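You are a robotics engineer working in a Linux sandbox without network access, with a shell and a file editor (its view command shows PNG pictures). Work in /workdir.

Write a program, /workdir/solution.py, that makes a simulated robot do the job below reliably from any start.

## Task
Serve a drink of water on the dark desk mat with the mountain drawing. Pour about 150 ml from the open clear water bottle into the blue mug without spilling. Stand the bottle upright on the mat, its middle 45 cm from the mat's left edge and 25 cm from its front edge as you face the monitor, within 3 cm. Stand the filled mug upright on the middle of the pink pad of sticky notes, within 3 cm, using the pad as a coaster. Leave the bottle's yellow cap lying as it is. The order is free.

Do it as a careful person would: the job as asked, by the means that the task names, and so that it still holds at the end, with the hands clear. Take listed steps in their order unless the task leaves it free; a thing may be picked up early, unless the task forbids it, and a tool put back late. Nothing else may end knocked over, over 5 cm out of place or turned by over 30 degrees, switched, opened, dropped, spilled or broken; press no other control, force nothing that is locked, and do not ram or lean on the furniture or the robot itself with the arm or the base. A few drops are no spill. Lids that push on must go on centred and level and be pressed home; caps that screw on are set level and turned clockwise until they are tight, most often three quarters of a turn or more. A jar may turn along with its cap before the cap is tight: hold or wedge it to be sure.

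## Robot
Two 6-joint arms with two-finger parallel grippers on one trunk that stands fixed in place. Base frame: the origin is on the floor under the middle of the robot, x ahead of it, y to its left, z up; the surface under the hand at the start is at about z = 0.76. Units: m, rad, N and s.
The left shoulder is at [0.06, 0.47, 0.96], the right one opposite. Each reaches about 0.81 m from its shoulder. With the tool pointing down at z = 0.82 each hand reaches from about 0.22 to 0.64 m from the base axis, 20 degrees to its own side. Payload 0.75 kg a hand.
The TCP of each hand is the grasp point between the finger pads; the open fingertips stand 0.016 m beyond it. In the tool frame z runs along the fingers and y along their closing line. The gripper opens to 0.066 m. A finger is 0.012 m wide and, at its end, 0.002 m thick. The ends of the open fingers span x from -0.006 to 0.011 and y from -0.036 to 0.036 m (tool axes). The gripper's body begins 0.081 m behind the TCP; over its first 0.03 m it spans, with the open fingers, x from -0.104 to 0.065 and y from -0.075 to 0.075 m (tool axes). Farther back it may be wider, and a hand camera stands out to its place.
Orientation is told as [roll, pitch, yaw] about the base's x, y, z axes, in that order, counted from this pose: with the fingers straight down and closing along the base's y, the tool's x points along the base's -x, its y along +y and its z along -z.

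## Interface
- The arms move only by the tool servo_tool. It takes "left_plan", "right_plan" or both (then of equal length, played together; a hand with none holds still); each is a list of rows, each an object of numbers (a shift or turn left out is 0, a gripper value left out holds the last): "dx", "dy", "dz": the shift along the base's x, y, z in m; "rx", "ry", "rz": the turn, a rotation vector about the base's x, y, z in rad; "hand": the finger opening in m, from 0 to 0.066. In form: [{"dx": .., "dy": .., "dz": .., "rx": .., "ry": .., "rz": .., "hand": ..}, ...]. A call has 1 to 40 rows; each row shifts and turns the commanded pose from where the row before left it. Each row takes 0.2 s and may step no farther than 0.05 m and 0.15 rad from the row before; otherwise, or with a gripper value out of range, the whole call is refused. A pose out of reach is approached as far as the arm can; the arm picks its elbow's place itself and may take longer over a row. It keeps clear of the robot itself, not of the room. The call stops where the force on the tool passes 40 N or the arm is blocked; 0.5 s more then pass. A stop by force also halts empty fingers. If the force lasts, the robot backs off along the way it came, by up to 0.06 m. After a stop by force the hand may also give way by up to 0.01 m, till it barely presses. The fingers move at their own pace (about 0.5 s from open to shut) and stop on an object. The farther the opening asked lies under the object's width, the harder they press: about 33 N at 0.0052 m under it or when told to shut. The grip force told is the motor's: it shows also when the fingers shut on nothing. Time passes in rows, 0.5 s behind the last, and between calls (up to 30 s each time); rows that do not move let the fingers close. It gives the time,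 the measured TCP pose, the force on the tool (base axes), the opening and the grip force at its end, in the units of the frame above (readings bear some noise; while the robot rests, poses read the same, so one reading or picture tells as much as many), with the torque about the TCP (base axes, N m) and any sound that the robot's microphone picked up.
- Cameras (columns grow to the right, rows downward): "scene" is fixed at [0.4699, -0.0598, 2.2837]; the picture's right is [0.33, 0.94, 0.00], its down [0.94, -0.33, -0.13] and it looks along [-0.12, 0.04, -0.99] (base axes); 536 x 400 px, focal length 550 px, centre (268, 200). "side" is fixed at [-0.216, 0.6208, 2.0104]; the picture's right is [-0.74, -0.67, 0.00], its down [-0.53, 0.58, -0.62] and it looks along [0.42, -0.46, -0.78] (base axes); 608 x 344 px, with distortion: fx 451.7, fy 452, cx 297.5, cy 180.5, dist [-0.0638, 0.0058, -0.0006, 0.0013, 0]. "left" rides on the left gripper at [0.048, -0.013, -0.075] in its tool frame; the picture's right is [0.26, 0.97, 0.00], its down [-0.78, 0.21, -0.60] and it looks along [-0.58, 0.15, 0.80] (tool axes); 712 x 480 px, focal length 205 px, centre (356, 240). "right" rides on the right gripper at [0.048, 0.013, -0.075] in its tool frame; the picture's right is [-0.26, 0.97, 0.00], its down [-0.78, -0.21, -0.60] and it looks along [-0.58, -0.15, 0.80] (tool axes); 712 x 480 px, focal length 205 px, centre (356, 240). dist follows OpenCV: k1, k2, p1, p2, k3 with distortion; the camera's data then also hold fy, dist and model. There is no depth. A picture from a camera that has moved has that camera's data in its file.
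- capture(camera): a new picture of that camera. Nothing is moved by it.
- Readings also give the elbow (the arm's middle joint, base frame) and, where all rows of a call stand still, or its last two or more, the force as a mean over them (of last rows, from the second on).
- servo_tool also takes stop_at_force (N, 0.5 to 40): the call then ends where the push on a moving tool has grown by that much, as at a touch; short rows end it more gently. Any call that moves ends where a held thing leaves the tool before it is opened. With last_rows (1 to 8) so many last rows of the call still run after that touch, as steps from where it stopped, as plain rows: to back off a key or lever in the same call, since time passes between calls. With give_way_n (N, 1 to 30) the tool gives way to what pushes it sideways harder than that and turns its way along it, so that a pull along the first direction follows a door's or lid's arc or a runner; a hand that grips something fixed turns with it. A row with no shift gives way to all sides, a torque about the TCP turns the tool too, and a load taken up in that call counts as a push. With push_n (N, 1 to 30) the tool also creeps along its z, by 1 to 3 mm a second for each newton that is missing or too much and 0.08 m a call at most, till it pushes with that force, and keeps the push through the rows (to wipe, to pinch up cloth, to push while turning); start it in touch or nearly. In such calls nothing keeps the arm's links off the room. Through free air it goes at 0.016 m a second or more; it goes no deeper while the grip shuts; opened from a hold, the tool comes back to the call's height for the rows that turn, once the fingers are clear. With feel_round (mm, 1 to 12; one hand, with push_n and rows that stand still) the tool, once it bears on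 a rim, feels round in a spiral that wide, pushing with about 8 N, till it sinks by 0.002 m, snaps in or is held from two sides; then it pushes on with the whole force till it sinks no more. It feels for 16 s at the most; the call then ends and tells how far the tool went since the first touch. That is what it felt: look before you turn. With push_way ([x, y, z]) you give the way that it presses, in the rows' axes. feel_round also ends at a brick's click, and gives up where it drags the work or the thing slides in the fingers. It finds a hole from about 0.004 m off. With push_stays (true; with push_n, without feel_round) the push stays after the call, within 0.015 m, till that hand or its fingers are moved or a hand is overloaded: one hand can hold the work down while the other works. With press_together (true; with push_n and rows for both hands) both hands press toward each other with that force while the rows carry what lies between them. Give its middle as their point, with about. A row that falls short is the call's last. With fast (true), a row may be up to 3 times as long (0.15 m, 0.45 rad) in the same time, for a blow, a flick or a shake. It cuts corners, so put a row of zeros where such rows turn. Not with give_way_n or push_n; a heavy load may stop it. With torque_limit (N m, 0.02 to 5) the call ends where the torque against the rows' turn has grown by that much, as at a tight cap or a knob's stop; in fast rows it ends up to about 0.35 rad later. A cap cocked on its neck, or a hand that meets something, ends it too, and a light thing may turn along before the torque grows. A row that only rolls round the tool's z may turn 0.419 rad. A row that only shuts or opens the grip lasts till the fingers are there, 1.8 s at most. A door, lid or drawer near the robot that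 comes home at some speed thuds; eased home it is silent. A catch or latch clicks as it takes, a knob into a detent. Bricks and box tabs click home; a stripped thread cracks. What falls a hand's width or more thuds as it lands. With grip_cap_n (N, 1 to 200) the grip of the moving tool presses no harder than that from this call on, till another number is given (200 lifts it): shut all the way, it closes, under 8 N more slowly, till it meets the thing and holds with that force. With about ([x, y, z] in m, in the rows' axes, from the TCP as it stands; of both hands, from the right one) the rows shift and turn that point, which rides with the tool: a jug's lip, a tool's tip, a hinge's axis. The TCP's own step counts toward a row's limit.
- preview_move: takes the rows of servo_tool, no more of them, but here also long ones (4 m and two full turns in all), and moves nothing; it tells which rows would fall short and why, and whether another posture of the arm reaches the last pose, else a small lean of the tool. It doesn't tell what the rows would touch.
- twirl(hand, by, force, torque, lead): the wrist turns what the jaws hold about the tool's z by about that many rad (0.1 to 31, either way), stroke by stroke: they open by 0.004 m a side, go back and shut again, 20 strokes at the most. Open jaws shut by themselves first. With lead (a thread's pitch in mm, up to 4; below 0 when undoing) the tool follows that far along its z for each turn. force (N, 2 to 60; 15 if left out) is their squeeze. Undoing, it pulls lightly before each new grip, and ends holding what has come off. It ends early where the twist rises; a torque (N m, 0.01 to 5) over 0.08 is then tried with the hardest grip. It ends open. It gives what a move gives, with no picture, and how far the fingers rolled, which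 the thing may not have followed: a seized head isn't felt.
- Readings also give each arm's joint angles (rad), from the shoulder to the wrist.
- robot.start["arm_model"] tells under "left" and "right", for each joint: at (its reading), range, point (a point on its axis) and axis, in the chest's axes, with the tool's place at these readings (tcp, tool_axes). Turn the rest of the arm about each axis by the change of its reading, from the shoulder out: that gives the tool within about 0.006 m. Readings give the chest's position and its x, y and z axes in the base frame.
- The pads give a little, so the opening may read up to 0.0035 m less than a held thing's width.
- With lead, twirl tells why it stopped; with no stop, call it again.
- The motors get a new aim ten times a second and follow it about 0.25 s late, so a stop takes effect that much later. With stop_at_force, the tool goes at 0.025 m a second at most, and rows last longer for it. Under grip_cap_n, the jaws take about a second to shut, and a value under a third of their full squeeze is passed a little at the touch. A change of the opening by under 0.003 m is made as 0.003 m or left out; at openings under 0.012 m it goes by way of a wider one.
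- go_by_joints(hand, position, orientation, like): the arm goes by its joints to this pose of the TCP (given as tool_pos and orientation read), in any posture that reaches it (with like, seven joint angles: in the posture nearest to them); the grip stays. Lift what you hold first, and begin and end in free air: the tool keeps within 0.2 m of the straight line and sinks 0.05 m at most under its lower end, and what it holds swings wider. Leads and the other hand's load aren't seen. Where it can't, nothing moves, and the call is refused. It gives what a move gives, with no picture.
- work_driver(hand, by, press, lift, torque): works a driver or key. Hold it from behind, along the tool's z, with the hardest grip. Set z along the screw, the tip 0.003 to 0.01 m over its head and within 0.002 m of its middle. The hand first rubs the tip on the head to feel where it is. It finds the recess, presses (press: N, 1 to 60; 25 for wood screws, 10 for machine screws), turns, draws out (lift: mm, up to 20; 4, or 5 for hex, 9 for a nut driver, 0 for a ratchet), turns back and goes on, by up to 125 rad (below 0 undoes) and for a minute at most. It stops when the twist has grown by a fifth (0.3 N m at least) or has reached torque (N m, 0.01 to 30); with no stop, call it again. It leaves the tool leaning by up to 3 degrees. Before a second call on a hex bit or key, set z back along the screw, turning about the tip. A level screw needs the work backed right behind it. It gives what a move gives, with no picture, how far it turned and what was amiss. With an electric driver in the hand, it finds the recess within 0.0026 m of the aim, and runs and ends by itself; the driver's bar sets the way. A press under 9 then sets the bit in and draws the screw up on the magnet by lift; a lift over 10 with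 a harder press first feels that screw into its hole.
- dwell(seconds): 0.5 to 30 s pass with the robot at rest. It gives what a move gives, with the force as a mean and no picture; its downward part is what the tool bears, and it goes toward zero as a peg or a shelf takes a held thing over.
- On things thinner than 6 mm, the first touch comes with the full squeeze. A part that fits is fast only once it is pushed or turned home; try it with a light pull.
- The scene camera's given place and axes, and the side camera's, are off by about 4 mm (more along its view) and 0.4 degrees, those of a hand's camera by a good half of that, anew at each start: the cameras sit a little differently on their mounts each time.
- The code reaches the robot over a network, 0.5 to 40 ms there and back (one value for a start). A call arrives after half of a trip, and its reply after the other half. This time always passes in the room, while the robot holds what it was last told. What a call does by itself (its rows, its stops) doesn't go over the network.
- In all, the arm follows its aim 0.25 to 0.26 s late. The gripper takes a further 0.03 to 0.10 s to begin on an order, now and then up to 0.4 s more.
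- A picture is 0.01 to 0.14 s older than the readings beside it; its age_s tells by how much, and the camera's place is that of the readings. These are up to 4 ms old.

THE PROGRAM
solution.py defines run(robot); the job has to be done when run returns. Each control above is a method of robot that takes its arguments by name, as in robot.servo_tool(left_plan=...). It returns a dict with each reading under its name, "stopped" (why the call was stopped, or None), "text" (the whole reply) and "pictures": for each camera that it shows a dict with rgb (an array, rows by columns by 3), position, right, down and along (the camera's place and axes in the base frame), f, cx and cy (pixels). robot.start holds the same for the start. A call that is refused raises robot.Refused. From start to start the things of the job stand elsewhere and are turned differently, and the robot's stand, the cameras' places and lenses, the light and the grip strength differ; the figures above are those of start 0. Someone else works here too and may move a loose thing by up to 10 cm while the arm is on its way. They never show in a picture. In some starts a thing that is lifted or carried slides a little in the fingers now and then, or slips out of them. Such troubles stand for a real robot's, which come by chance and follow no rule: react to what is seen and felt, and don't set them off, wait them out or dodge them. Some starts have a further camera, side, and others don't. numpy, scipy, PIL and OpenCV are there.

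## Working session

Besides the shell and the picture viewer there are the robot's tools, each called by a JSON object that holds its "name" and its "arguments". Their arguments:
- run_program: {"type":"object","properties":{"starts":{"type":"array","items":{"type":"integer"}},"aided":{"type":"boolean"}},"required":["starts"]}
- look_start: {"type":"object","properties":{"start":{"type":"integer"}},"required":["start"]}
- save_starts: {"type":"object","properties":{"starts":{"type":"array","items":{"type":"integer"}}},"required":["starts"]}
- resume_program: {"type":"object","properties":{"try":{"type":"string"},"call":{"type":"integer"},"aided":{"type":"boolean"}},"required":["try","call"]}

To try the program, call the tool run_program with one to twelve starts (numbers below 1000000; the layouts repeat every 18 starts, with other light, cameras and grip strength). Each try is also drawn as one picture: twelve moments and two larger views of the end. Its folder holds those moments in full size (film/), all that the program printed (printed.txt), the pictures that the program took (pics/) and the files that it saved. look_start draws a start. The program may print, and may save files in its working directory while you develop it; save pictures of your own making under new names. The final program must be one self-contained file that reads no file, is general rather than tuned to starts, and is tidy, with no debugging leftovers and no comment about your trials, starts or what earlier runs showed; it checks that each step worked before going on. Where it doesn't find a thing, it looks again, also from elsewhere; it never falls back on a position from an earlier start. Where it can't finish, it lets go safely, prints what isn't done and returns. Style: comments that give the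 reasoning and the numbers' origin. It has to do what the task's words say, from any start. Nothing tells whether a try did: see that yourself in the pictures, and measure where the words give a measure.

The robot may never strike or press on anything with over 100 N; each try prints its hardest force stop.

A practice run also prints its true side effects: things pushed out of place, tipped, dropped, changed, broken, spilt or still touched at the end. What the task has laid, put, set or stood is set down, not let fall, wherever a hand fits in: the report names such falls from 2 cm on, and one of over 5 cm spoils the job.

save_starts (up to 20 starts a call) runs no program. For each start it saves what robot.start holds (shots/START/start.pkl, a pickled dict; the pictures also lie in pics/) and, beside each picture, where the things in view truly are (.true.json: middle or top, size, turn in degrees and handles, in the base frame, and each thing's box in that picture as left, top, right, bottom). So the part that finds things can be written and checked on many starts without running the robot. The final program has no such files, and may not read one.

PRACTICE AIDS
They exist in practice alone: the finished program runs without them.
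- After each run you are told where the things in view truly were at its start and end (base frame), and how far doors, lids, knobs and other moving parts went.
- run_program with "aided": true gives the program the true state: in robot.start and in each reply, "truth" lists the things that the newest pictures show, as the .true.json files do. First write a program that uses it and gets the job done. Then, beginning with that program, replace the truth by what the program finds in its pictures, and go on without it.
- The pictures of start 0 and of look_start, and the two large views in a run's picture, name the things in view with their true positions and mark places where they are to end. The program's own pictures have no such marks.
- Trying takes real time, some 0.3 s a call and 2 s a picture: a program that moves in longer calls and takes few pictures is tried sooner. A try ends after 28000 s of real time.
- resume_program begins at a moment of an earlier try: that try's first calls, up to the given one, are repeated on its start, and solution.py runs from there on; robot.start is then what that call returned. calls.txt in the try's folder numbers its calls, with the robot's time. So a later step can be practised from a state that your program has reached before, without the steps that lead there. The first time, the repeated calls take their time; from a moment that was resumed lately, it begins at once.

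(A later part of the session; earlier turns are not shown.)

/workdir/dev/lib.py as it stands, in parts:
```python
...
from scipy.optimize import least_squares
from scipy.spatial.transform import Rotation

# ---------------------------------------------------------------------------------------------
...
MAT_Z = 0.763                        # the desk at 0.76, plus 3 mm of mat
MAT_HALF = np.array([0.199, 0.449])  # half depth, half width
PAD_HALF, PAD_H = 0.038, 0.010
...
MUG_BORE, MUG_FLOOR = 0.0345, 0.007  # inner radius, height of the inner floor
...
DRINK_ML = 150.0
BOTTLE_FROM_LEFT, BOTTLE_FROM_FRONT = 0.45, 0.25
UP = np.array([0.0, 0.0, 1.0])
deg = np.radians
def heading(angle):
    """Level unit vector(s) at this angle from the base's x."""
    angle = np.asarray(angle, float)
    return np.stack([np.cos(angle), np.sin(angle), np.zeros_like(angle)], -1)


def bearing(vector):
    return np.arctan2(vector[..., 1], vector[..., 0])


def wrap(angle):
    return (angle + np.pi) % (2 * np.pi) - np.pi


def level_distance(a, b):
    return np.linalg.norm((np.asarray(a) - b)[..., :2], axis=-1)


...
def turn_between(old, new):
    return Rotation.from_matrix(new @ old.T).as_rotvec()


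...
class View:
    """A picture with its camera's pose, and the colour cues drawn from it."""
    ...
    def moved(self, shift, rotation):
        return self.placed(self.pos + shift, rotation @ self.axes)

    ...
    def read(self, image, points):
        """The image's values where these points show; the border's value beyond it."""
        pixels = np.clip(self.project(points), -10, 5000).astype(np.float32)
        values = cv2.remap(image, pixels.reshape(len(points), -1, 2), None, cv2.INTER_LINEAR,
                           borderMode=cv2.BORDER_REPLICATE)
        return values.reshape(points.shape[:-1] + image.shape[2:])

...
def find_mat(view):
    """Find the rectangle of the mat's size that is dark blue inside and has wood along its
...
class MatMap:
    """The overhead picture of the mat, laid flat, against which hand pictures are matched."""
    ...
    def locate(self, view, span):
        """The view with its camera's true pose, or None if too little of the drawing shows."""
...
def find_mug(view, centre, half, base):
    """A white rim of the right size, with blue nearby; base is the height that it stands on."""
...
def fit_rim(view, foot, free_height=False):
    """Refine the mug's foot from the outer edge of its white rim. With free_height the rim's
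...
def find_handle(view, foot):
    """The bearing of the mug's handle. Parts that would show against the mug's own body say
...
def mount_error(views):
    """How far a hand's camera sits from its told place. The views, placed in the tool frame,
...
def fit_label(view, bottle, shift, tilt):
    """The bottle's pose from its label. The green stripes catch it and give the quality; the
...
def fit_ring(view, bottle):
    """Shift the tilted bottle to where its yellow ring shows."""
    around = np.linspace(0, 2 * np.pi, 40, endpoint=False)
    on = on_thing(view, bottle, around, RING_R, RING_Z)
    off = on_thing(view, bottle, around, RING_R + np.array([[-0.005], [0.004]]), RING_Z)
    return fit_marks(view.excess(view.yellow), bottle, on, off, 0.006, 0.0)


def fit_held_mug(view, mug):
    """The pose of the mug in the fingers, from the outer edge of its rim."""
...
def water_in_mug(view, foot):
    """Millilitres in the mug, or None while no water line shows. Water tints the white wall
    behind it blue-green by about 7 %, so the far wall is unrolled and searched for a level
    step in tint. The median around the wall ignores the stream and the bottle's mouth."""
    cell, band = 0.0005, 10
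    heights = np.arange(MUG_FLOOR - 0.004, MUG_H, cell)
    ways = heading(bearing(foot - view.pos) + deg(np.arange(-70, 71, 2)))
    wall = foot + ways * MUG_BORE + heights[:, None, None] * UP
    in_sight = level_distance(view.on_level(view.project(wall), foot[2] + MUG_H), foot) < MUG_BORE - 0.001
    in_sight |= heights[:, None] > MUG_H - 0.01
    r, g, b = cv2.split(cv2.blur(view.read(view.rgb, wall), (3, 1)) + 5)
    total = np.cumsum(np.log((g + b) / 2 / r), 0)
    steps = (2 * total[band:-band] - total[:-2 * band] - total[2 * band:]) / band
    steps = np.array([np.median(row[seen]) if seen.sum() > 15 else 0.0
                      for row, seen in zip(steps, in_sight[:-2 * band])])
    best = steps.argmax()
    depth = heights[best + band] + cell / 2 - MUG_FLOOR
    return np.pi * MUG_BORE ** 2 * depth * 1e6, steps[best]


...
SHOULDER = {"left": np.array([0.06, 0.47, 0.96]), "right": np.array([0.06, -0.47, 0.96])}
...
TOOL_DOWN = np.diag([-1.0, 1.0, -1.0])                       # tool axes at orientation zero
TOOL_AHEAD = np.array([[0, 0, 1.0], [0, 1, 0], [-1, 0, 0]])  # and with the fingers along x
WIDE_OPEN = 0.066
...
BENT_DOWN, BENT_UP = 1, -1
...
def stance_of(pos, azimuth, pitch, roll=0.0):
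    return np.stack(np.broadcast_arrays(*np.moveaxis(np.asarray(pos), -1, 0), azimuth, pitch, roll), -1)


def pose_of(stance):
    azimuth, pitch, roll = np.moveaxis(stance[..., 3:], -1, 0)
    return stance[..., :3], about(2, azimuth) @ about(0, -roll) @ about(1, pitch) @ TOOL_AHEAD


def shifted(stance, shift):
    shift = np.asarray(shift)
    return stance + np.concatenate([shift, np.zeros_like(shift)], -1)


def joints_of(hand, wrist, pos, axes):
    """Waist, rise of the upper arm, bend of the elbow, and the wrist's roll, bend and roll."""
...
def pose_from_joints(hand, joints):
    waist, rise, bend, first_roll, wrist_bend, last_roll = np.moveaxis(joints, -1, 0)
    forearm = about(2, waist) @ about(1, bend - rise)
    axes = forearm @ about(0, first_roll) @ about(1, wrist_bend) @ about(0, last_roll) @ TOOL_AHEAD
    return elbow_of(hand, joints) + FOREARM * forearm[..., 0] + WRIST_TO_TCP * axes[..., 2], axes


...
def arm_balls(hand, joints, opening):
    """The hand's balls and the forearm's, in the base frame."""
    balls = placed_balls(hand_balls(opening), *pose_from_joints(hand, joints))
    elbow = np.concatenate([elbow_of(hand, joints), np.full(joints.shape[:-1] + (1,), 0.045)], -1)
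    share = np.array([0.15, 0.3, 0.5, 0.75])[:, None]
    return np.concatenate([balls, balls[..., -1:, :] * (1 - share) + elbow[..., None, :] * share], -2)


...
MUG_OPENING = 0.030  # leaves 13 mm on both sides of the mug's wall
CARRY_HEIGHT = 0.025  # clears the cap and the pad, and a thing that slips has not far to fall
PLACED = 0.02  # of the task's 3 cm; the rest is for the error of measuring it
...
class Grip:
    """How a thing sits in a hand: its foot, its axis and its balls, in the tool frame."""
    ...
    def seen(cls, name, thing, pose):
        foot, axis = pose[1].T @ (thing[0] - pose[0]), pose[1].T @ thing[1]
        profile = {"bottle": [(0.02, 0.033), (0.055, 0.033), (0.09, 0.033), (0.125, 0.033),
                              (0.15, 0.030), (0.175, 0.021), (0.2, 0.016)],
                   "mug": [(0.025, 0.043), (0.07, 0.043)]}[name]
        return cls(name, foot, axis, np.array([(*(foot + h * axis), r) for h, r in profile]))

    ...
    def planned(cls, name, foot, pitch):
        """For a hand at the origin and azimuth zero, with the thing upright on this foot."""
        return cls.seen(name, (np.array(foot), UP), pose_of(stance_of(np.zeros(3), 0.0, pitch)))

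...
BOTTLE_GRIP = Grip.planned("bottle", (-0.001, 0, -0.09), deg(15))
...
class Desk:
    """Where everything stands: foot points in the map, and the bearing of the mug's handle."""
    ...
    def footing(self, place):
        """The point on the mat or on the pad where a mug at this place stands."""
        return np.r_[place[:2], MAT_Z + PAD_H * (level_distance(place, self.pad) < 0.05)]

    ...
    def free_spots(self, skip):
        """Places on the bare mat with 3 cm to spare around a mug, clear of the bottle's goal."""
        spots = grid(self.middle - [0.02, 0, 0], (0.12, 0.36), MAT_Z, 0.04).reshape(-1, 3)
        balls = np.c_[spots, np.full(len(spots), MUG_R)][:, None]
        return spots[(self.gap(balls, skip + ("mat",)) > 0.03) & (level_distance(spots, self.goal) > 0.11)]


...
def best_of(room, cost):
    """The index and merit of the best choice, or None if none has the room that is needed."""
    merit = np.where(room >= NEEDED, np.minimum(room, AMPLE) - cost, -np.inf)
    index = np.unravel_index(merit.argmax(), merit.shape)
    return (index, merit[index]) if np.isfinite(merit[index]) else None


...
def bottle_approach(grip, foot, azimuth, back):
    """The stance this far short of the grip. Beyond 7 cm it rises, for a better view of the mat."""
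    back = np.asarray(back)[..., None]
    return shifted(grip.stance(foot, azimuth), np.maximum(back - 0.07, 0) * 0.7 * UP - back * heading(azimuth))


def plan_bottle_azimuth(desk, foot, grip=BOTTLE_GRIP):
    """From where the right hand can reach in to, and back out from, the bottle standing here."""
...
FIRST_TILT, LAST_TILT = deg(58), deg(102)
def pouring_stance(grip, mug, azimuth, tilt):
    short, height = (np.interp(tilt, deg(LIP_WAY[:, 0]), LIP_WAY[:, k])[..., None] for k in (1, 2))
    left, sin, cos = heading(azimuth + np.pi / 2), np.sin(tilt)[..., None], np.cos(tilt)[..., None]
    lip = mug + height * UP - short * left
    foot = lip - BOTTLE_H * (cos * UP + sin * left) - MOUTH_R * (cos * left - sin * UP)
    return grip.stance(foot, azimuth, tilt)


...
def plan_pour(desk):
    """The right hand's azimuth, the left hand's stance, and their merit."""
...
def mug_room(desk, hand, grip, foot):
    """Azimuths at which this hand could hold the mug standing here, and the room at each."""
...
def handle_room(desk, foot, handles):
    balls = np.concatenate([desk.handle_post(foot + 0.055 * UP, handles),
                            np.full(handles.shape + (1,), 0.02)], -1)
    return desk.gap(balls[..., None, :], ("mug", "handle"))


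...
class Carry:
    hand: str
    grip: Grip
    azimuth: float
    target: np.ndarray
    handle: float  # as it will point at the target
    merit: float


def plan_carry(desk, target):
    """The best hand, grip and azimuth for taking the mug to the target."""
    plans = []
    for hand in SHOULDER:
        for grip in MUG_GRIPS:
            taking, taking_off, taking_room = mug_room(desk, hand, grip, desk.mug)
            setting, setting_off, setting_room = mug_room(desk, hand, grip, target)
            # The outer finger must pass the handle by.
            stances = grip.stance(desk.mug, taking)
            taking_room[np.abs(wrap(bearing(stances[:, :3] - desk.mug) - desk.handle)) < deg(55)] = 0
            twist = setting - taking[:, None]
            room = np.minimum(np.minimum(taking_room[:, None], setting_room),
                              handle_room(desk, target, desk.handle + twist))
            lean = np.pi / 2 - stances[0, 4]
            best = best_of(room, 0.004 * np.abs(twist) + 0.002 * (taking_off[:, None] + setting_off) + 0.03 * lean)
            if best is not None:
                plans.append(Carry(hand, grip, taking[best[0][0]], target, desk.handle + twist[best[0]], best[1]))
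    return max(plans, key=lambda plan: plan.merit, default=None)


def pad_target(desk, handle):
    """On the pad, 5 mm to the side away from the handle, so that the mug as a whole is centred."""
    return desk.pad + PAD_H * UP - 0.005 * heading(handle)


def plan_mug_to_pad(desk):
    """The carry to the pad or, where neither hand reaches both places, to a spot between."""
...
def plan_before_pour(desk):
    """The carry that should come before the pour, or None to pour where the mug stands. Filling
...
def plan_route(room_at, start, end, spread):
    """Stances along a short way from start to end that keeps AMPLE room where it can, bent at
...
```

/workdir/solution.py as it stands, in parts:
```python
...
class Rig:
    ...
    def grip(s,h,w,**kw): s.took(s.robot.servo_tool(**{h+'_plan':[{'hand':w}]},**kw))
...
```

```bash
cd /workdir; python - <<'E'
import re
p='src/p1_vision.py'; s=open(p).read()
s=s.replace("from scipy.spatial.transform import Rotation\n","from scipy.spatial.transform import Rotation, Slerp\n")
s=s.replace("""    return np.pi * MUG_BORE ** 2 * depth * 1e6, steps[best]
""","""    # Grain and shading make steps of up to 1.4 %; the line makes 2.8 % or more.
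    return np.pi * MUG_BORE ** 2 * depth * 1e6 if steps[best] > 0.021 else None
""")
open(p,'w').write(s)
p='src/p2_plan.py'; s=open(p).read()
s=s.replace("""    azimuth: float
    target: np.ndarray
    handle: float  # as it will point at the target
""","""    taking: float   # the azimuths at which the mug is taken
    setting: float  # and set down
    target: np.ndarray
    handle: float   # as it will point at the target
""")
s=s.replace("""                plans.append(Carry(hand, grip, taking[best[0][0]], target, desk.handle + twist[best[0]], best[1]))
""","""                (i, j), merit = best
                plans.append(Carry(hand, grip, taking[i], setting[j], target, desk.handle + twist[i, j], merit))
""")
open(p,'w').write(s)
E
cat > src/p3_job.py <<'E'


# ---------------------------------------------------------------------------------------------
# An arm
# ---------------------------------------------------------------------------------------------
class Setback(Exception):
    """Something is not as planned. The job goes on from a fresh look at the desk."""


# Paces, in m for each row of 0.2 s. A turn counts as the way of a point at LEVER from its axis.
BRISK, STEADY, GENTLE = 0.03, 0.014, 0.008
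LEVER = 0.25

# Friction lets each joint trail its command by about this angle, in the way that it last moved.
SLACK = np.array([0.002, 0.016, 0.007, 0.005, 0.005, 0.005])

# What the opening reads on the 64 mm bottle, which gives, and on the mug's 5 mm wall.
HELD_WIDTH = {"bottle": (0.048, 0.064), "mug": (0.002, 0.009)}

# Resting places: beside the mat, out of the overhead camera's way and higher than the bottle.
REST = {("left", BENT_DOWN): stance_of((0.24, 0.55, 1.06), deg(-30), deg(90)),
        ("right", BENT_DOWN): stance_of((0.24, -0.55, 1.06), deg(10), deg(90)),
        ("right", BENT_UP): stance_of((0.361, -0.604, 1.06), deg(-24), deg(15))}


class Arm:
    """One arm with its camera. Its true pose is that of the joints as read plus offsets, which
    each look at the mat renews; they change less from pose to pose than the tool's error does."""

    def __init__(self, robot, hand):
        self.robot, self.hand = robot, hand
        self.offsets, self.slack = np.zeros(6), np.zeros(6)
        self.grip = None
        self.note(robot.start)
        self.camera = self.in_tool_frame(robot.start["pictures"][hand])

    def note(self, reply):
        self.reply = reply
        self.width = reply[self.hand + "_gripper_width"]
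        self.wrist = BENT_DOWN if reply[self.hand + "_joint angles"][5] > 0 else BENT_UP
        axes = Rotation.from_euler("xyz", reply[self.hand + "_orientation"]).as_matrix() @ TOOL_DOWN
        self.joints = joints_of(self.hand, self.wrist, np.array(reply[self.hand + "_tool_pos"]), axes)
        if self.grip is not None:
            low, high = HELD_WIDTH[self.grip.name]
            if not low < self.width < high:
                name, self.grip = self.grip.name, None
                raise Setback(f"the {name} is not in the {self.hand} hand")
        if reply["stopped"]:
            raise Setback(f"the {self.hand} arm was stopped: {reply['stopped']}")

    @property
    def pose(self):
        return pose_from_joints(self.hand, self.joints + self.offsets)

    @property
    def stance(self):
        pos, axes = self.pose
        azimuth, roll, pitch = Rotation.from_matrix(axes @ TOOL_AHEAD.T).as_euler("ZXY")
        return stance_of(pos, azimuth, pitch, -roll)

    @property
    def load(self):
        """The foot and axis of what the hand holds."""
        return self.grip.thing(self.pose)

    def picture(self):
        return self.robot.capture(camera=self.hand)["pictures"][self.hand]

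    def in_tool_frame(self, picture):
        view, (pos, axes) = View(picture), pose_from_joints(self.hand, self.joints)
        return view.placed(axes.T @ (view.pos - pos), axes.T @ view.axes)

    def find_camera(self):
        """Correct the camera's place on the hand, from two pictures of the open fingers."""
        error = mount_error([self.camera, self.in_tool_frame(self.picture())])
        self.camera = self.camera.moved(error, np.eye(3))

    def view(self):
        pos, axes = self.pose
        return View(self.picture()).placed(pos + axes @ self.camera.pos, axes @ self.camera.axes)

    def look(self, mat):
        """A view, located on the mat if enough of that shows. The readings are up to 8 degrees
        off; once corrected, they drift by less than 3."""
        view = self.view()
        for span in (3, 8) if self.offsets.any() else (8,):
            located = mat.locate(view, span)
            if located is not None:
                axes = located.axes @ self.camera.axes.T
                true = joints_of(self.hand, self.wrist, located.pos - axes @ self.camera.pos, axes)
                self.offsets = wrap(true - self.joints)
                return located
        return view

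    def send(self, rows):
        for first in range(0, len(rows), 40):
            self.note(self.robot.servo_tool(**{self.hand + "_plan": rows[first:first + 40]}))

    def set_opening(self, opening):
        if abs(self.width - opening) > 0.003:
            self.send([{"hand": opening}])

    def follow(self, pos, axes):
        """Play a row for each pose. The command leads each joint by its slack; that builds up
        over the first few millimetres, so that a tiny correction does not overshoot."""
        way = joints_of(self.hand, self.wrist, pos, axes) - self.offsets
        way = np.unwrap(np.vstack([self.joints, way]), axis=0)
        aims = [way[0] + self.slack]
        for before, after in zip(way, way[1:]):
            self.slack = np.clip(self.slack + 3 * (after - before), -SLACK, SLACK)
            aims.append(after + self.slack)
        pos, axes = pose_from_joints(self.hand, np.array(aims))
        rows = []
        for shift, rotation in zip(np.diff(pos, axis=0), map(turn_between, axes, axes[1:])):
            parts = 1 + int(max(np.linalg.norm(shift) / 0.048, np.linalg.norm(rotation) / 0.145))
            values = (np.r_[shift, rotation] / parts).tolist()
            rows += [dict(zip(("dx", "dy", "dz", "rx", "ry", "rz"), values))] * parts
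        self.send(rows)
        # A joint that has not followed at all has more slack to take up than was thought.
        self.slack[np.abs(wrap(self.joints - way[0])) < 0.2 * np.abs(way[-1] - way[0])] /= 2

    def move(self, stances, pace):
        """From where the hand is, through these stances, at an even pace."""
        pos, axes = (np.concatenate([now[None], then])
                     for now, then in zip(self.pose, pose_of(np.atleast_2d(stances))))
        turns = Rotation.from_matrix(axes)
        steps = np.maximum(np.linalg.norm(np.diff(pos, axis=0), axis=1),
                           LEVER * (turns[1:] * turns[:-1].inv()).magnitude())
        along = np.r_[0, np.cumsum(steps + 1e-9)]
        at = np.linspace(0, along[-1], 2 + int(along[-1] / pace))[1:]
        self.follow(np.stack([np.interp(at, along, part) for part in pos.T], -1),
                    Slerp(along, turns)(at).as_matrix())

    def settle(self, stance, pace):
        """Move there and make up what the soft joints leave over: to 1 mm along the closing
        line, 3 mm across it, and a degree."""
        pos, axes = pose_of(stance)
        for _ in range(4):
            self.move(stance, pace)
            off, turned = axes.T @ (self.pose[0] - pos), turn_between(axes, self.pose[1])
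            if np.all(np.abs(off) < (0.003, 0.001, 0.003)) and np.linalg.norm(turned) < deg(1):
                return
        if np.linalg.norm(off) > 0.012:
            raise Setback(f"the {self.hand} hand does not get to its place")

    def change_posture(self, wrist):
        """Bend the wrist the other way; only for an empty hand at its resting place."""
        pos, axes = pose_of(REST[self.hand, wrist])
        like = list(self.reply[self.hand + "_joint angles"][:4]) + [0.0, float(wrist), 0.0]
        orientation = Rotation.from_matrix(axes @ TOOL_DOWN.T).as_euler("xyz")
        self.note(self.robot.go_by_joints(hand=self.hand, position=pos.tolist(),
                                          orientation=orientation.tolist(), like=like))
        if self.wrist != wrist:
            raise Setback(f"the {self.hand} wrist has not changed its posture")

    def take(self, name, thing):
        """Shut the fingers on a thing that stands there; the opening tells if they have it."""
        self.send([{"hand": 0.0}])
        self.grip = Grip.seen(name, thing, self.pose)
        self.note(self.reply)

    def lower_and_release(self, floor):
        """Lower the load until it stands at about this height. Friction hides the touch from
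        the force reading, so it is told by the hand staying behind its command."""
        stalls = 0
        for _ in range(14):
            pos, axes = self.pose
            self.follow((pos - 0.004 * UP)[None], axes[None])
            stalls = stalls + 1 if pos[2] - self.pose[0][2] < 0.0015 else 0
            if stalls >= (2 if self.load[0][2] < floor + 0.005 else 4):
                break
        name, self.grip = self.grip.name, None
        self.set_opening(MUG_OPENING if name == "mug" else WIDE_OPEN)


# ---------------------------------------------------------------------------------------------
# The job
# ---------------------------------------------------------------------------------------------
MOVED = 0.015    # a thing that shows this far from its place has been moved; fits are good to 5 mm
ENOUGH_ML = 138  # below this the drink is topped up
ROUNDS = 14      # the longest plan takes four; the rest are for setbacks


class Job:
    def __init__(self, robot):
        self.robot = robot
        self.arms = {hand: Arm(robot, hand) for hand in SHOULDER}
        self.left, self.right = self.arms["left"], self.arms["right"]
        self.desk = self.mat = None
        self.height_error = 0.0
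        self.poured = 0.0
        self.dry_tilt = FIRST_TILT  # a tilt at which the bottle is known not to run yet

    # Seeing ----------------------------------------------------------------------------------
    def overhead(self):
        view = View(self.robot.capture(camera="scene")["pictures"]["scene"])
        return view.moved(self.height_error * UP, np.eye(3))

    def map_desk(self):
        """Clear the overhead camera's view, find the mat and locate both hands on it."""
        for arm in self.arms.values():
            arm.move(REST[arm.hand, BENT_DOWN], BRISK)
            arm.set_opening(WIDE_OPEN)
        view = self.overhead()
        found = find_mat(view) or find_mat(View(self.robot.start["pictures"]["scene"]))
        if found is None:
            raise Setback("the desk mat is not to be seen")
        middle, yaw, self.height_error = found
        self.mat = MatMap(view.moved(self.height_error * UP, np.eye(3)), middle)
        # The robot faces the monitor, so the mat's front edge is at -x and its left at +y.
        goal = (middle + (BOTTLE_FROM_FRONT - MAT_HALF[0]) * heading(yaw)
                + (MAT_HALF[1] - BOTTLE_FROM_LEFT) * heading(yaw + np.pi / 2))
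        self.desk = Desk(middle, goal)
        for arm in self.arms.values():
            arm.find_camera()
            arm.look(self.mat)

    def spot(self, view, name):
        """Where a thing stands, if it shows clearly anywhere on the mat. Each limit is about
        two thirds of the least that the thing scores in full view."""
        desk, half = self.desk, MAT_HALF + 0.03
        if name != "mug":
            finder, limit = {"pad": (find_pad, 0.4), "cap": (find_cap, 0.6), "bottle": (find_bottle, 0.11)}[name]
            foot, quality = finder(view, desk.middle, half)
            return foot if quality > limit else None
        foot, quality = find_mug(view, desk.middle, half, 0.0)
        if quality < 0.35:
            return None
        foot, quality = fit_rim(view, foot)
        if desk.footing(foot)[2] > MAT_Z:
            foot, quality = fit_rim(view, find_mug(view, foot, 0.03, PAD_H)[0])
        return foot if quality > 0.3 else None

    def views_from_elsewhere(self):
        """The overhead view, then as many more as are asked for, from the hands above the mat."""
        yield self.overhead()
        yield self.overhead()
        for arm, side in ((self.left, 1), (self.right, -1)):
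            self.take_posture(arm, BENT_DOWN)
            for out in (0.25, 0.05):
                y = np.clip(self.desk.middle[1] + side * out, *sorted([-0.05 * side, 0.4 * side]))
                arm.move(stance_of((0.3, y, 1.08), deg(-20 * side), deg(90)), BRISK)
                yield arm.look(self.mat)
            arm.move(REST[arm.hand, BENT_DOWN], BRISK)

    def survey(self):
        """Find everything anew, with both hands at rest."""
        desk, missing = self.desk, ["pad", "mug", "bottle"]
        for count, view in enumerate(self.views_from_elsewhere()):
            if count == 0:
                desk.cap = self.spot(view, "cap")
            for name in list(missing):
                if (foot := self.spot(view, name)) is not None:
                    setattr(desk, name, foot)
                    missing.remove(name)
                    if name == "mug":
                        desk.handle = find_handle(view, foot)
            # The mug hides a pad that it stands on.
            if "pad" in missing and "mug" not in missing and desk.footing(desk.mug)[2] > MAT_Z:
                missing.remove("pad")
            if not missing:
                break
        for arm in self.arms.values():
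            self.park(arm)
        if missing:
            raise Setback(f"no upright {' or '.join(missing)} is to be seen")

    def keep_track(self):
        """Note what has been moved since; a thing that an arm hides is taken to have stayed."""
        view = self.overhead()
        held = [arm.grip.name for arm in self.arms.values() if arm.grip is not None]
        for name in ("pad", "cap", "mug", "bottle"):
            foot, known = None if name in held else self.spot(view, name), getattr(self.desk, name)
            if foot is not None and (known is None or level_distance(foot, known) > MOVED):
                print(f"The {name} now stands at {foot[:2].round(3)}.")
                setattr(self.desk, name, foot)
                if name == "mug":
                    self.desk.handle = find_handle(view, foot)

    def confirm_mug(self, view, expected):
        """Measure the mug in a hand's view; it has to stand where the plan has it."""
        foot, _ = find_mug(view, expected, 0.03, expected[2] - MAT_Z)
        foot, quality = fit_rim(view, foot)
        if quality < 0.3 or level_distance(foot, expected) > MOVED:
            raise Setback("the mug is not where it was")
        self.desk.mug = foot

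    def check_load(self, arm):
        """See how the load sits in the fingers now: it sags there, and it may have slid."""
        name = arm.grip.name
        if name == "mug":
            thing, quality = fit_held_mug(arm.look(self.mat), arm.load)
            if quality > 0.12:
                arm.grip = Grip.seen(name, thing, arm.pose)
            return
        view, (foot, axis) = arm.view(), arm.load
        thing, quality = max((fit_label(view, (foot - slid * axis, axis), 0.004, 0.06)
                              for slid in (0.0, 0.012)), key=lambda fit: fit[1])
        # The label is short and close, so its tilt is good to 5 degrees only.
        label_shift = thing[0] - foot + 0.09 * (thing[1] - axis)
        if quality > 0.25 and thing[1] @ axis < np.cos(deg(7)):
            arm.grip = Grip.seen(name, thing, arm.pose)
        elif quality > 0.25 and np.linalg.norm(label_shift) > 0.004:
            arm.grip = Grip.seen(name, (foot + label_shift, axis), arm.pose)

    # Getting about ---------------------------------------------------------------------------
    def route(self, arm, goal):
        """A way round the things and the other arm. A load stays level, at its height."""
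        other = self.left if arm is self.right else self.right
        others = arm_balls(other.hand, other.joints + other.offsets, other.width)
        ends = np.array([arm.stance, goal])
        straight = bearing(ends[:, :3] - SHOULDER[arm.hand])
        ends[:, 3] = straight + wrap(ends[:, 3] - straight)
        spread = (0.04, 0.04, 0.05, 0.15, 0.1, 0) if arm.grip is None else (0.05, 0.05, 0, 0.2, 0, 0)
        room_at = lambda stances: self.desk.room(arm.hand, arm.wrist, stances, arm.width, arm.grip, others=others)
        return plan_route(room_at, ends[0], ends[1], spread)

    def travel(self, arm, goal):
        """Go there. A long way has a halt 15 cm before its end, to look at what lies ahead."""
        pace = BRISK if arm.grip is None else STEADY
        for halting in (True, False):
            way = self.route(arm, goal)
            if way is None:
                raise Setback(f"there is no way for the {arm.hand} hand")
            to_go = np.linalg.norm(way[:, :3] - goal[:3], axis=1)
            if not halting or to_go[0] < 0.22:
                return arm.move(way[1:], pace)
            arm.move(way[1:np.argmax(to_go < 0.15)], pace)
            self.keep_track()
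            if arm.grip is None:
                arm.look(self.mat)

    def withdraw(self, arm):
        """Take the empty fingers straight off what they were at: back from the bottle, else up."""
        stance = arm.stance
        if arm.wrist == BENT_UP and level_distance(stance[:3], self.desk.bottle) < 0.06:
            arm.set_opening(WIDE_OPEN)
            arm.move(shifted(stance, -0.07 * heading(stance[3])), GENTLE)
        elif arm.wrist == BENT_DOWN and stance[2] < MAT_Z + 0.15:
            arm.set_opening(max(arm.width, MUG_OPENING))
            arm.move(np.r_[stance[:2], MAT_Z + 0.17, stance[3:]], STEADY)

    def park(self, arm):
        rest = REST[arm.hand, arm.wrist]
        if np.linalg.norm(arm.pose[0] - rest[:3]) > 0.04:
            self.withdraw(arm)
            way = self.route(arm, rest)
            if way is None:  # straight up first; at the resting height nothing stands in the way
                arm.move(np.r_[arm.stance[:2], rest[2], arm.stance[3:]], GENTLE)
            arm.move(rest if way is None else way[1:], BRISK)

    def take_posture(self, arm, wrist):
        if arm.wrist != wrist:
            self.park(arm)
            arm.change_posture(wrist)

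    def clear_hands(self):
        """Stand a load on the nearest free place, and bring both hands to rest."""
        for arm in (self.right, self.left):
            if arm.grip is not None:
                self.put_aside(arm)
            self.park(arm)

    # Picking up and setting down -------------------------------------------------------------
    def lift(self, arm):
        """Lift the load clear and hold it upright."""
        foot, azimuth = arm.load[0] + CARRY_HEIGHT * UP, arm.stance[3]
        arm.move(shifted(arm.stance, CARRY_HEIGHT * UP), GENTLE)
        self.check_load(arm)
        arm.move(arm.grip.stance(foot, azimuth), GENTLE)

    def set_down(self, arm, foot, azimuth):
        """Stand the load on this foot, from just above it, and take the hand off it."""
        name = arm.grip.name
        arm.settle(arm.grip.stance(foot + 0.009 * UP, azimuth), GENTLE)
        setattr(self.desk, name, foot)
        arm.lower_and_release(foot[2])
        self.withdraw(arm)

    def setting_azimuth(self, arm, foot):
        """An azimuth at which the load can be stood here and the hand taken off, or None."""
        if arm.grip.name == "bottle":
            return plan_bottle_azimuth(self.desk, foot, arm.grip)
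        azimuths, _, room = mug_room(self.desk, arm.hand, arm.grip, foot)
        twist = wrap(azimuths - arm.stance[3])
        best = best_of(np.minimum(room, handle_room(self.desk, foot, self.desk.handle + twist)), 0.004 * np.abs(twist))
        return best and azimuths[best[0]]

    def put_aside(self, arm):
        self.keep_track()
        self.check_load(arm)
        name, here = arm.grip.name, arm.load[0]
        spots = self.desk.free_spots(("mug", "handle") if name == "mug" else ("bottle",))
        spots = list(spots[np.argsort(level_distance(spots, here))])
        for foot in [self.desk.goal] * (name == "bottle") + spots:
            azimuth = self.setting_azimuth(arm, foot)
            way = None if azimuth is None else self.route(arm, arm.grip.stance(foot + CARRY_HEIGHT * UP, azimuth))
            if way is not None:
                arm.move(way[1:], STEADY)
                return self.set_down(arm, foot, azimuth)
        self.set_down(arm, self.desk.footing(here), arm.stance[3])

    def carry_mug(self, plan):
        desk, arm = self.desk, self.arms[plan.hand]
        start, to_pad = desk.mug, level_distance(plan.target, desk.pad) < PLACED
        over = lambda height: plan.grip.stance(desk.mug + height * UP, plan.taking)
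        self.take_posture(arm, BENT_DOWN)
        arm.set_opening(MUG_OPENING)
        self.travel(arm, over(0.09))
        for height in (0.035, 0.0):  # at 35 mm the fingertips are level with the rim
            self.confirm_mug(arm.look(self.mat), start)
            arm.settle(over(height), STEADY)
        arm.take("mug", (desk.mug, UP))
        self.lift(arm)

        self.keep_track()
        foot = pad_target(desk, plan.handle) if to_pad else plan.target
        self.travel(arm, arm.grip.stance(foot + CARRY_HEIGHT * UP, plan.setting))
        desk.handle = plan.handle
        self.keep_track()
        self.check_load(arm)
        if to_pad and level_distance(foot, desk.pad) > MOVED:
            raise Setback("the pad is not where it was")
        self.set_down(arm, foot, plan.setting)

    def take_bottle(self):
        desk, arm = self.desk, self.right
        start, azimuth = desk.bottle, plan_bottle_azimuth(desk, desk.bottle)
        if azimuth is None:
            raise Setback("there is no room to take the bottle")
        self.take_posture(arm, BENT_UP)
        arm.set_opening(WIDE_OPEN)
        self.travel(arm, bottle_approach(BOTTLE_GRIP, start, azimuth, 0.14))
        for back, spread in ((0.07, 0.008), (0.035, 0.005), (0.0, 0.003)):
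            (foot, _), quality = fit_label(arm.look(self.mat), (desk.bottle, UP), (spread, spread, 0.003), 0.0)
            if quality < 0.25 or level_distance(foot, start) > 1.5 * MOVED:
                raise Setback("the bottle is not where it was")
            desk.bottle = np.r_[foot[:2], MAT_Z]
            arm.settle(bottle_approach(BOTTLE_GRIP, desk.bottle, azimuth, back), STEADY if back else GENTLE)
        arm.take("bottle", (desk.bottle, UP))
        self.lift(arm)

    def stand_bottle(self):
        desk, arm = self.desk, self.right
        self.keep_track()
        azimuth = self.setting_azimuth(arm, desk.goal)
        if azimuth is None:
            raise Setback("the bottle's place is not free")
        self.travel(arm, arm.grip.stance(desk.goal + CARRY_HEIGHT * UP, azimuth))
        self.check_load(arm)
        self.set_down(arm, desk.goal, azimuth)

    # Pouring ---------------------------------------------------------------------------------
    def watch(self):
        """Look into the mug with the left hand. Corrects where the mug and the bottle's mouth
        are, and returns the millilitres, or None while no water line shows."""
        view, arm = self.left.view(), self.right
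        foot, quality = fit_rim(view, self.desk.mug)
        if quality < 0.25:
            raise Setback("the mug is not where it was")
        self.desk.mug, (bottle, axis) = foot, arm.load
        if axis[2] < np.cos(deg(50)):
            (seen, _), quality = fit_ring(view, (bottle, axis))
            if quality > 0.2:  # half of the correction each time averages the noise out
                arm.grip = Grip.seen("bottle", ((bottle + seen) / 2, axis), arm.pose)
        return water_in_mug(view, foot)

    def pour(self, azimuth):
        """Tilt in small steps until the drink is in the mug, and bring the bottle upright.
        Each degree lets out up to 20 ml, over several seconds, so the tilt is only raised
        while the flow is less than would bring the rest in 4 s."""
        arm, tilt, levels = self.right, 0.0, []

        def tilt_to(new, pace=STEADY):
            nonlocal tilt
            tilts, tilt = np.linspace(tilt, new, 2 + int(abs(new - tilt) / deg(4)))[1:], new
            arm.move(pouring_stance(arm.grip, self.desk.mug, azimuth, tilts), pace)

        try:
            tilt_to(FIRST_TILT)
            self.watch()
            tilt_to(self.dry_tilt)
            while tilt < LAST_TILT:
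                ml, step = self.watch(), deg(1.5)
                if ml is not None:
                    levels.append((arm.reply["t"], ml))
                    (then, before), now = levels[-3:][0], arm.reply["t"]
                    rate = (ml - before) / (now - then) if now > then else 10.0
                    self.poured = ml
                    # What runs while the bottle tilts back, and half of the wait for a new look.
                    if ml + 1.3 * max(rate, 0) >= DRINK_ML:
                        break
                    step = deg(0.7) * (rate < np.clip((DRINK_ML - ml) / 4, 4, 15))
                elif tilt > deg(92):  # a level bottle has given all but 150 ml, seen or not
                    raise Setback("no water shows in the mug")
                tilt_to(tilt + step)
            self.dry_tilt = max(tilt - deg(4), FIRST_TILT)
            tilt_to(tilt - deg(14), BRISK)
        finally:
            if arm.grip is not None:
                tilt_to(0.0)

    def serve(self, azimuth, watching):
        desk, start = self.desk, self.desk.mug
        self.left.set_opening(WIDE_OPEN)
        self.travel(self.left, watching)
        self.confirm_mug(self.left.look(self.mat), start)
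        self.take_bottle()
        self.keep_track()
        self.confirm_mug(self.left.look(self.mat), start)
        self.travel(self.right, pouring_stance(self.right.grip, desk.mug, azimuth, np.zeros(())))
        for _ in range(3):
            self.check_load(self.right)
            self.pour(azimuth)
            self.poured = self.watch() or self.poured
            print(f"The mug holds {self.poured:.0f} ml.")
            if self.poured >= ENOUGH_ML:
                break
        self.stand_bottle()

    # The order of things ---------------------------------------------------------------------
    def undone(self):
        """What is left to do, by the last survey."""
        desk = self.desk or Desk(None, None)
        placed = lambda foot, aim: foot is not None and aim is not None and level_distance(foot, aim) < PLACED
        return [what for what, done in (("pour the drink", self.poured >= ENOUGH_ML),
                                        ("stand the bottle on its place", placed(desk.bottle, desk.goal)),
                                        ("stand the mug on the pad", placed(desk.mug, desk.pad))) if not done]

    def next_step(self):
        desk = self.desk
        if self.poured < ENOUGH_ML:
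            carry = plan_before_pour(desk)
            if carry is None and (pour := plan_pour(desk)) is not None:
                return self.serve(*pour[:2])
        elif level_distance(desk.bottle, desk.goal) > PLACED and plan_bottle_azimuth(desk, desk.goal) is not None:
            self.take_bottle()
            return self.stand_bottle()
        else:
            carry = plan_mug_to_pad(desk)
        if carry is None:
            raise Setback("there is no room for the next step")
        self.carry_mug(carry)

    def run(self):
        for rounds_left in reversed(range(ROUNDS)):
            try:
                if self.desk is None:
                    self.map_desk()
                self.clear_hands()
                self.survey()
                if not self.undone():
                    return print("Done: the drink is served.")
                if rounds_left > 1:  # the last rounds only clear the hands
                    self.next_step()
            except (Setback, self.robot.Refused) as setback:
                print(f"Setback: {setback}.")
        print("Not done:", "; ".join(self.undone()) or "the final check")


def run(robot):
    Job(robot).run()
E
python - <<'E'
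p='/workdir/src/p2_plan.py'; s=open(p).read()
s=s.replace("""        return np.r_[place[:2], MAT_Z + PAD_H * (level_distance(place, self.pad) < 0.05)]""","""        on_pad = self.pad is not None and level_distance(place, self.pad) < PAD_HALF
        return np.r_[place[:2], MAT_Z + PAD_H * on_pad]""")
open(p,'w').write(s)
E
cat > dev/trace.py <<'E'


# ======== development wrapper (not part of the final file) ========
import time as _time, pickle as _pickle, traceback as _tb, builtins as _b
np.set_printoptions(precision=1, suppress=True, linewidth=220)
_OUT = None; _LOG = []; _S = dict(t=0.0, n=0, cpu=0.0)
def _w(*a):
    _OUT.write(f"[{_S['n']:3d} {_S['t']:6.1f}] " + ' '.join(str(x) for x in a) + '\n'); _OUT.flush()
def print(*a):
    _b.print(f"[{_S['n']}]", *a); _w('PRINT', *a)
def _mm(v): return np.round(np.asarray(v, float) * 1000, 1)
def _dg(v): return np.round(np.degrees(v), 1)
class _Robot:
    def __init__(s, r): s.r = r; s.start = r.start; s.Refused = r.Refused; s.truth = None
    def __getattr__(s, name):
        def call(**kw):
            t0 = _time.time(); r = getattr(s.r, name)(**kw); _S['n'] += 1
            _S['wall_' + name] = _S.get('wall_' + name, 0) + _time.time() - t0
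            if 't' in r: _S['t'] = r['t']
            if r.get('truth'): s.truth = r['truth']
            if name == 'capture':
                _S['pic'] = (_S['n'], kw['camera'], r['pictures'][kw['camera']])
                tr = {t['name']: (_mm(t['centre']).tolist(), t.get('tilt')) for t in r.get('truth') or [] if t['name'] in ('mug', 'water bottle', 'sticky notes') and 'centre' in t}
                if tr: _w('  truth', tr)
            else:
                extra = [l for l in r['text'].split('\n') if not l.startswith(('left', 'right', 'chest', 't:', 'stops so'))]
                if extra or r['stopped']: _w('  TEXT', extra, r['stopped'])
                _LOG.append(dict(kind=name, n=_S['n'], kw=kw, r={k: v for k, v in r.items() if k not in ('pictures', 'truth', 'text')}))
            return r
        return call
def _wrap(owner, name, show, before=False):
    f = owner[name] if isinstance(owner, dict) else getattr(owner, name)
    def g(*a, **k):
        if before: _w(name, show(a, None))
        t0 = _time.process_time(); r = f(*a, **k); dt = _time.process_time() - t0
        if not before:
            try: _w(' ', name, show(a, r), f'({dt:.1f}s)' if dt > 0.25 else '')
            except Exception as e: _w(' ', name, 'show failed', repr(e))
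        return r
    if isinstance(owner, dict): owner[name] = g
    else: setattr(owner, name, g)
def _keep(kind, view, **kw):
    _LOG.append(dict(kind=kind, n=_S['pic'][0], cam=_S['pic'][1], pos=view.pos, axes=view.axes, **kw)); return ''
def _err(a, r):
    arm = a[0]; pos, axes = pose_of(np.atleast_2d(a[1])[-1]); p, R = arm.pose
    return f"{arm.hand} to {_mm(pos)} err(tool) {_mm(axes.T @ (p - pos))} rot {_dg(axes.T @ turn_between(axes, R))} w {arm.width:.4f} F {arm.reply[arm.hand + '_contact_force']}"
_G = globals()
_wrap(Arm, 'move', _err)
_wrap(Arm, 'look', lambda a, r: f"{a[0].hand} offs {_dg(a[0].offsets)} q {_dg(a[0].joints)}")
_wrap(Arm, 'find_camera', lambda a, r: f"{a[0].hand} {_mm(a[0].camera.pos)}")
_wrap(Arm, 'take', lambda a, r: f"{a[0].hand} width {a[0].width} foot(tool) {_mm(a[0].grip.foot)}")
_wrap(Arm, 'set_opening', lambda a, r: f"{a[0].hand} width {a[0].width} at {_mm(a[0].pose[0])}")
_wrap(Arm, 'follow', lambda a, r: _LOG.append(dict(kind='follow', n=_S['n'], hand=a[0].hand, want=joints_of(a[0].hand, a[0].wrist, a[1], a[2]) - a[0].offsets, got=a[0].joints, slack=a[0].slack.copy())) or (f"load {_mm(a[0].load[0])} tilt {_dg(np.arccos(a[0].load[1][2]))}" if a[0].grip else ''))
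_wrap(MatMap, 'locate', lambda a, r: f"span {a[2]} " + ('FAILED' if r is None else f"{_mm(r.pos - a[1].pos)} {_dg(turn_between(a[1].axes, r.axes))}"))
_wrap(_G, 'find_mat', lambda a, r: r and f"{_mm(r[0])} {_dg(r[1])} {_mm(r[2])}")
for _n in ('find_pad', 'find_cap', 'find_bottle', 'find_mug'):
    _wrap(_G, _n, lambda a, r: f"{_mm(r[0])} q {r[1]:.2f}")
_wrap(_G, 'fit_rim', lambda a, r: f"{_mm(r[0])} q {r[1]:.2f}" + _keep('rim', a[0], start=a[1], fit=r))
_wrap(_G, 'find_handle', lambda a, r: _dg(r))
for _n in ('fit_label', 'fit_ring', 'fit_held_mug'):
    _wrap(_G, _n, lambda a, r, _n=_n: f"foot {_mm(r[0][0])} d {_mm(r[0][0] - a[1][0])} dtilt {_dg(np.cross(a[1][1], r[0][1]))} q {r[1]:.2f}" + _keep(_n, a[0], start=a[1], fit=r))
_wrap(_G, 'water_in_mug', lambda a, r: f"{r}" + _keep('water', a[0], start=a[1], fit=r))
_wrap(_G, 'plan_route', lambda a, r: 'NONE' if r is None else f"room {_mm(a[0](r)[[0, -1]])} min {_mm(a[0](r).min())} len {_mm(np.linalg.norm(np.diff(r[:, :3], axis=0), axis=1).sum())}")
_wrap(Job, 'carry_mug', lambda a, r: f"{a[1].hand} pitch {_dg(a[1].grip.stance(np.zeros(3), 0.)[4])} side {np.sign(a[1].grip.foot[1])} az {_dg(a[1].taking)}->{_dg(a[1].setting)} to {_mm(a[1].target)} merit {_mm(a[1].merit)}", True)
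_wrap(Job, 'serve', lambda a, r: f"az {_dg(a[1])} watch {_mm(a[2][:3])} {_dg(a[2][3:])}", True)
for _n in ('survey', 'take_bottle', 'stand_bottle', 'pour', 'put_aside', 'lift', 'set_down', 'park', 'keep_track', 'travel'):
    _wrap(Job, _n, lambda a, r: '-----', True)
def run(robot):
    global _OUT
    _OUT = open('out.txt', 'w'); t0 = _time.time(); r = _Robot(robot); job = None
    try:
        job = Job(r); job.run()
        d = job.desk; _b.print('bottle-goal', _mm(d.bottle - d.goal), 'mug-pad', _mm(d.mug - d.pad))
    except Exception:
        _w(_tb.format_exc()); raise
    finally:
        _w('wall', _time.time() - t0, 'cpu', _time.process_time(), {k: round(v) for k, v in _S.items() if k.startswith('wall')})
        _pickle.dump(_LOG, open('log.pkl', 'wb'))
E
cat > build.sh <<'E'
#!/bin/sh
# build.sh [clean]
cd /workdir
cat src/p1_vision.py src/p2_plan.py src/p3_job.py > dev/lib.py
if [ "$1" = clean ]; then cp dev/lib.py solution.py; else cat dev/lib.py dev/trace.py > solution.py; fi
python -c "import ast,sys; ast.parse(open('solution.py').read())" && wc -l solution.py
E
chmod +x build.sh; ./build.sh; python -m pyflakes solution.py 2>&1 | head
```

```text
1556 solution.py
python3.13: No module named pyflakes
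```

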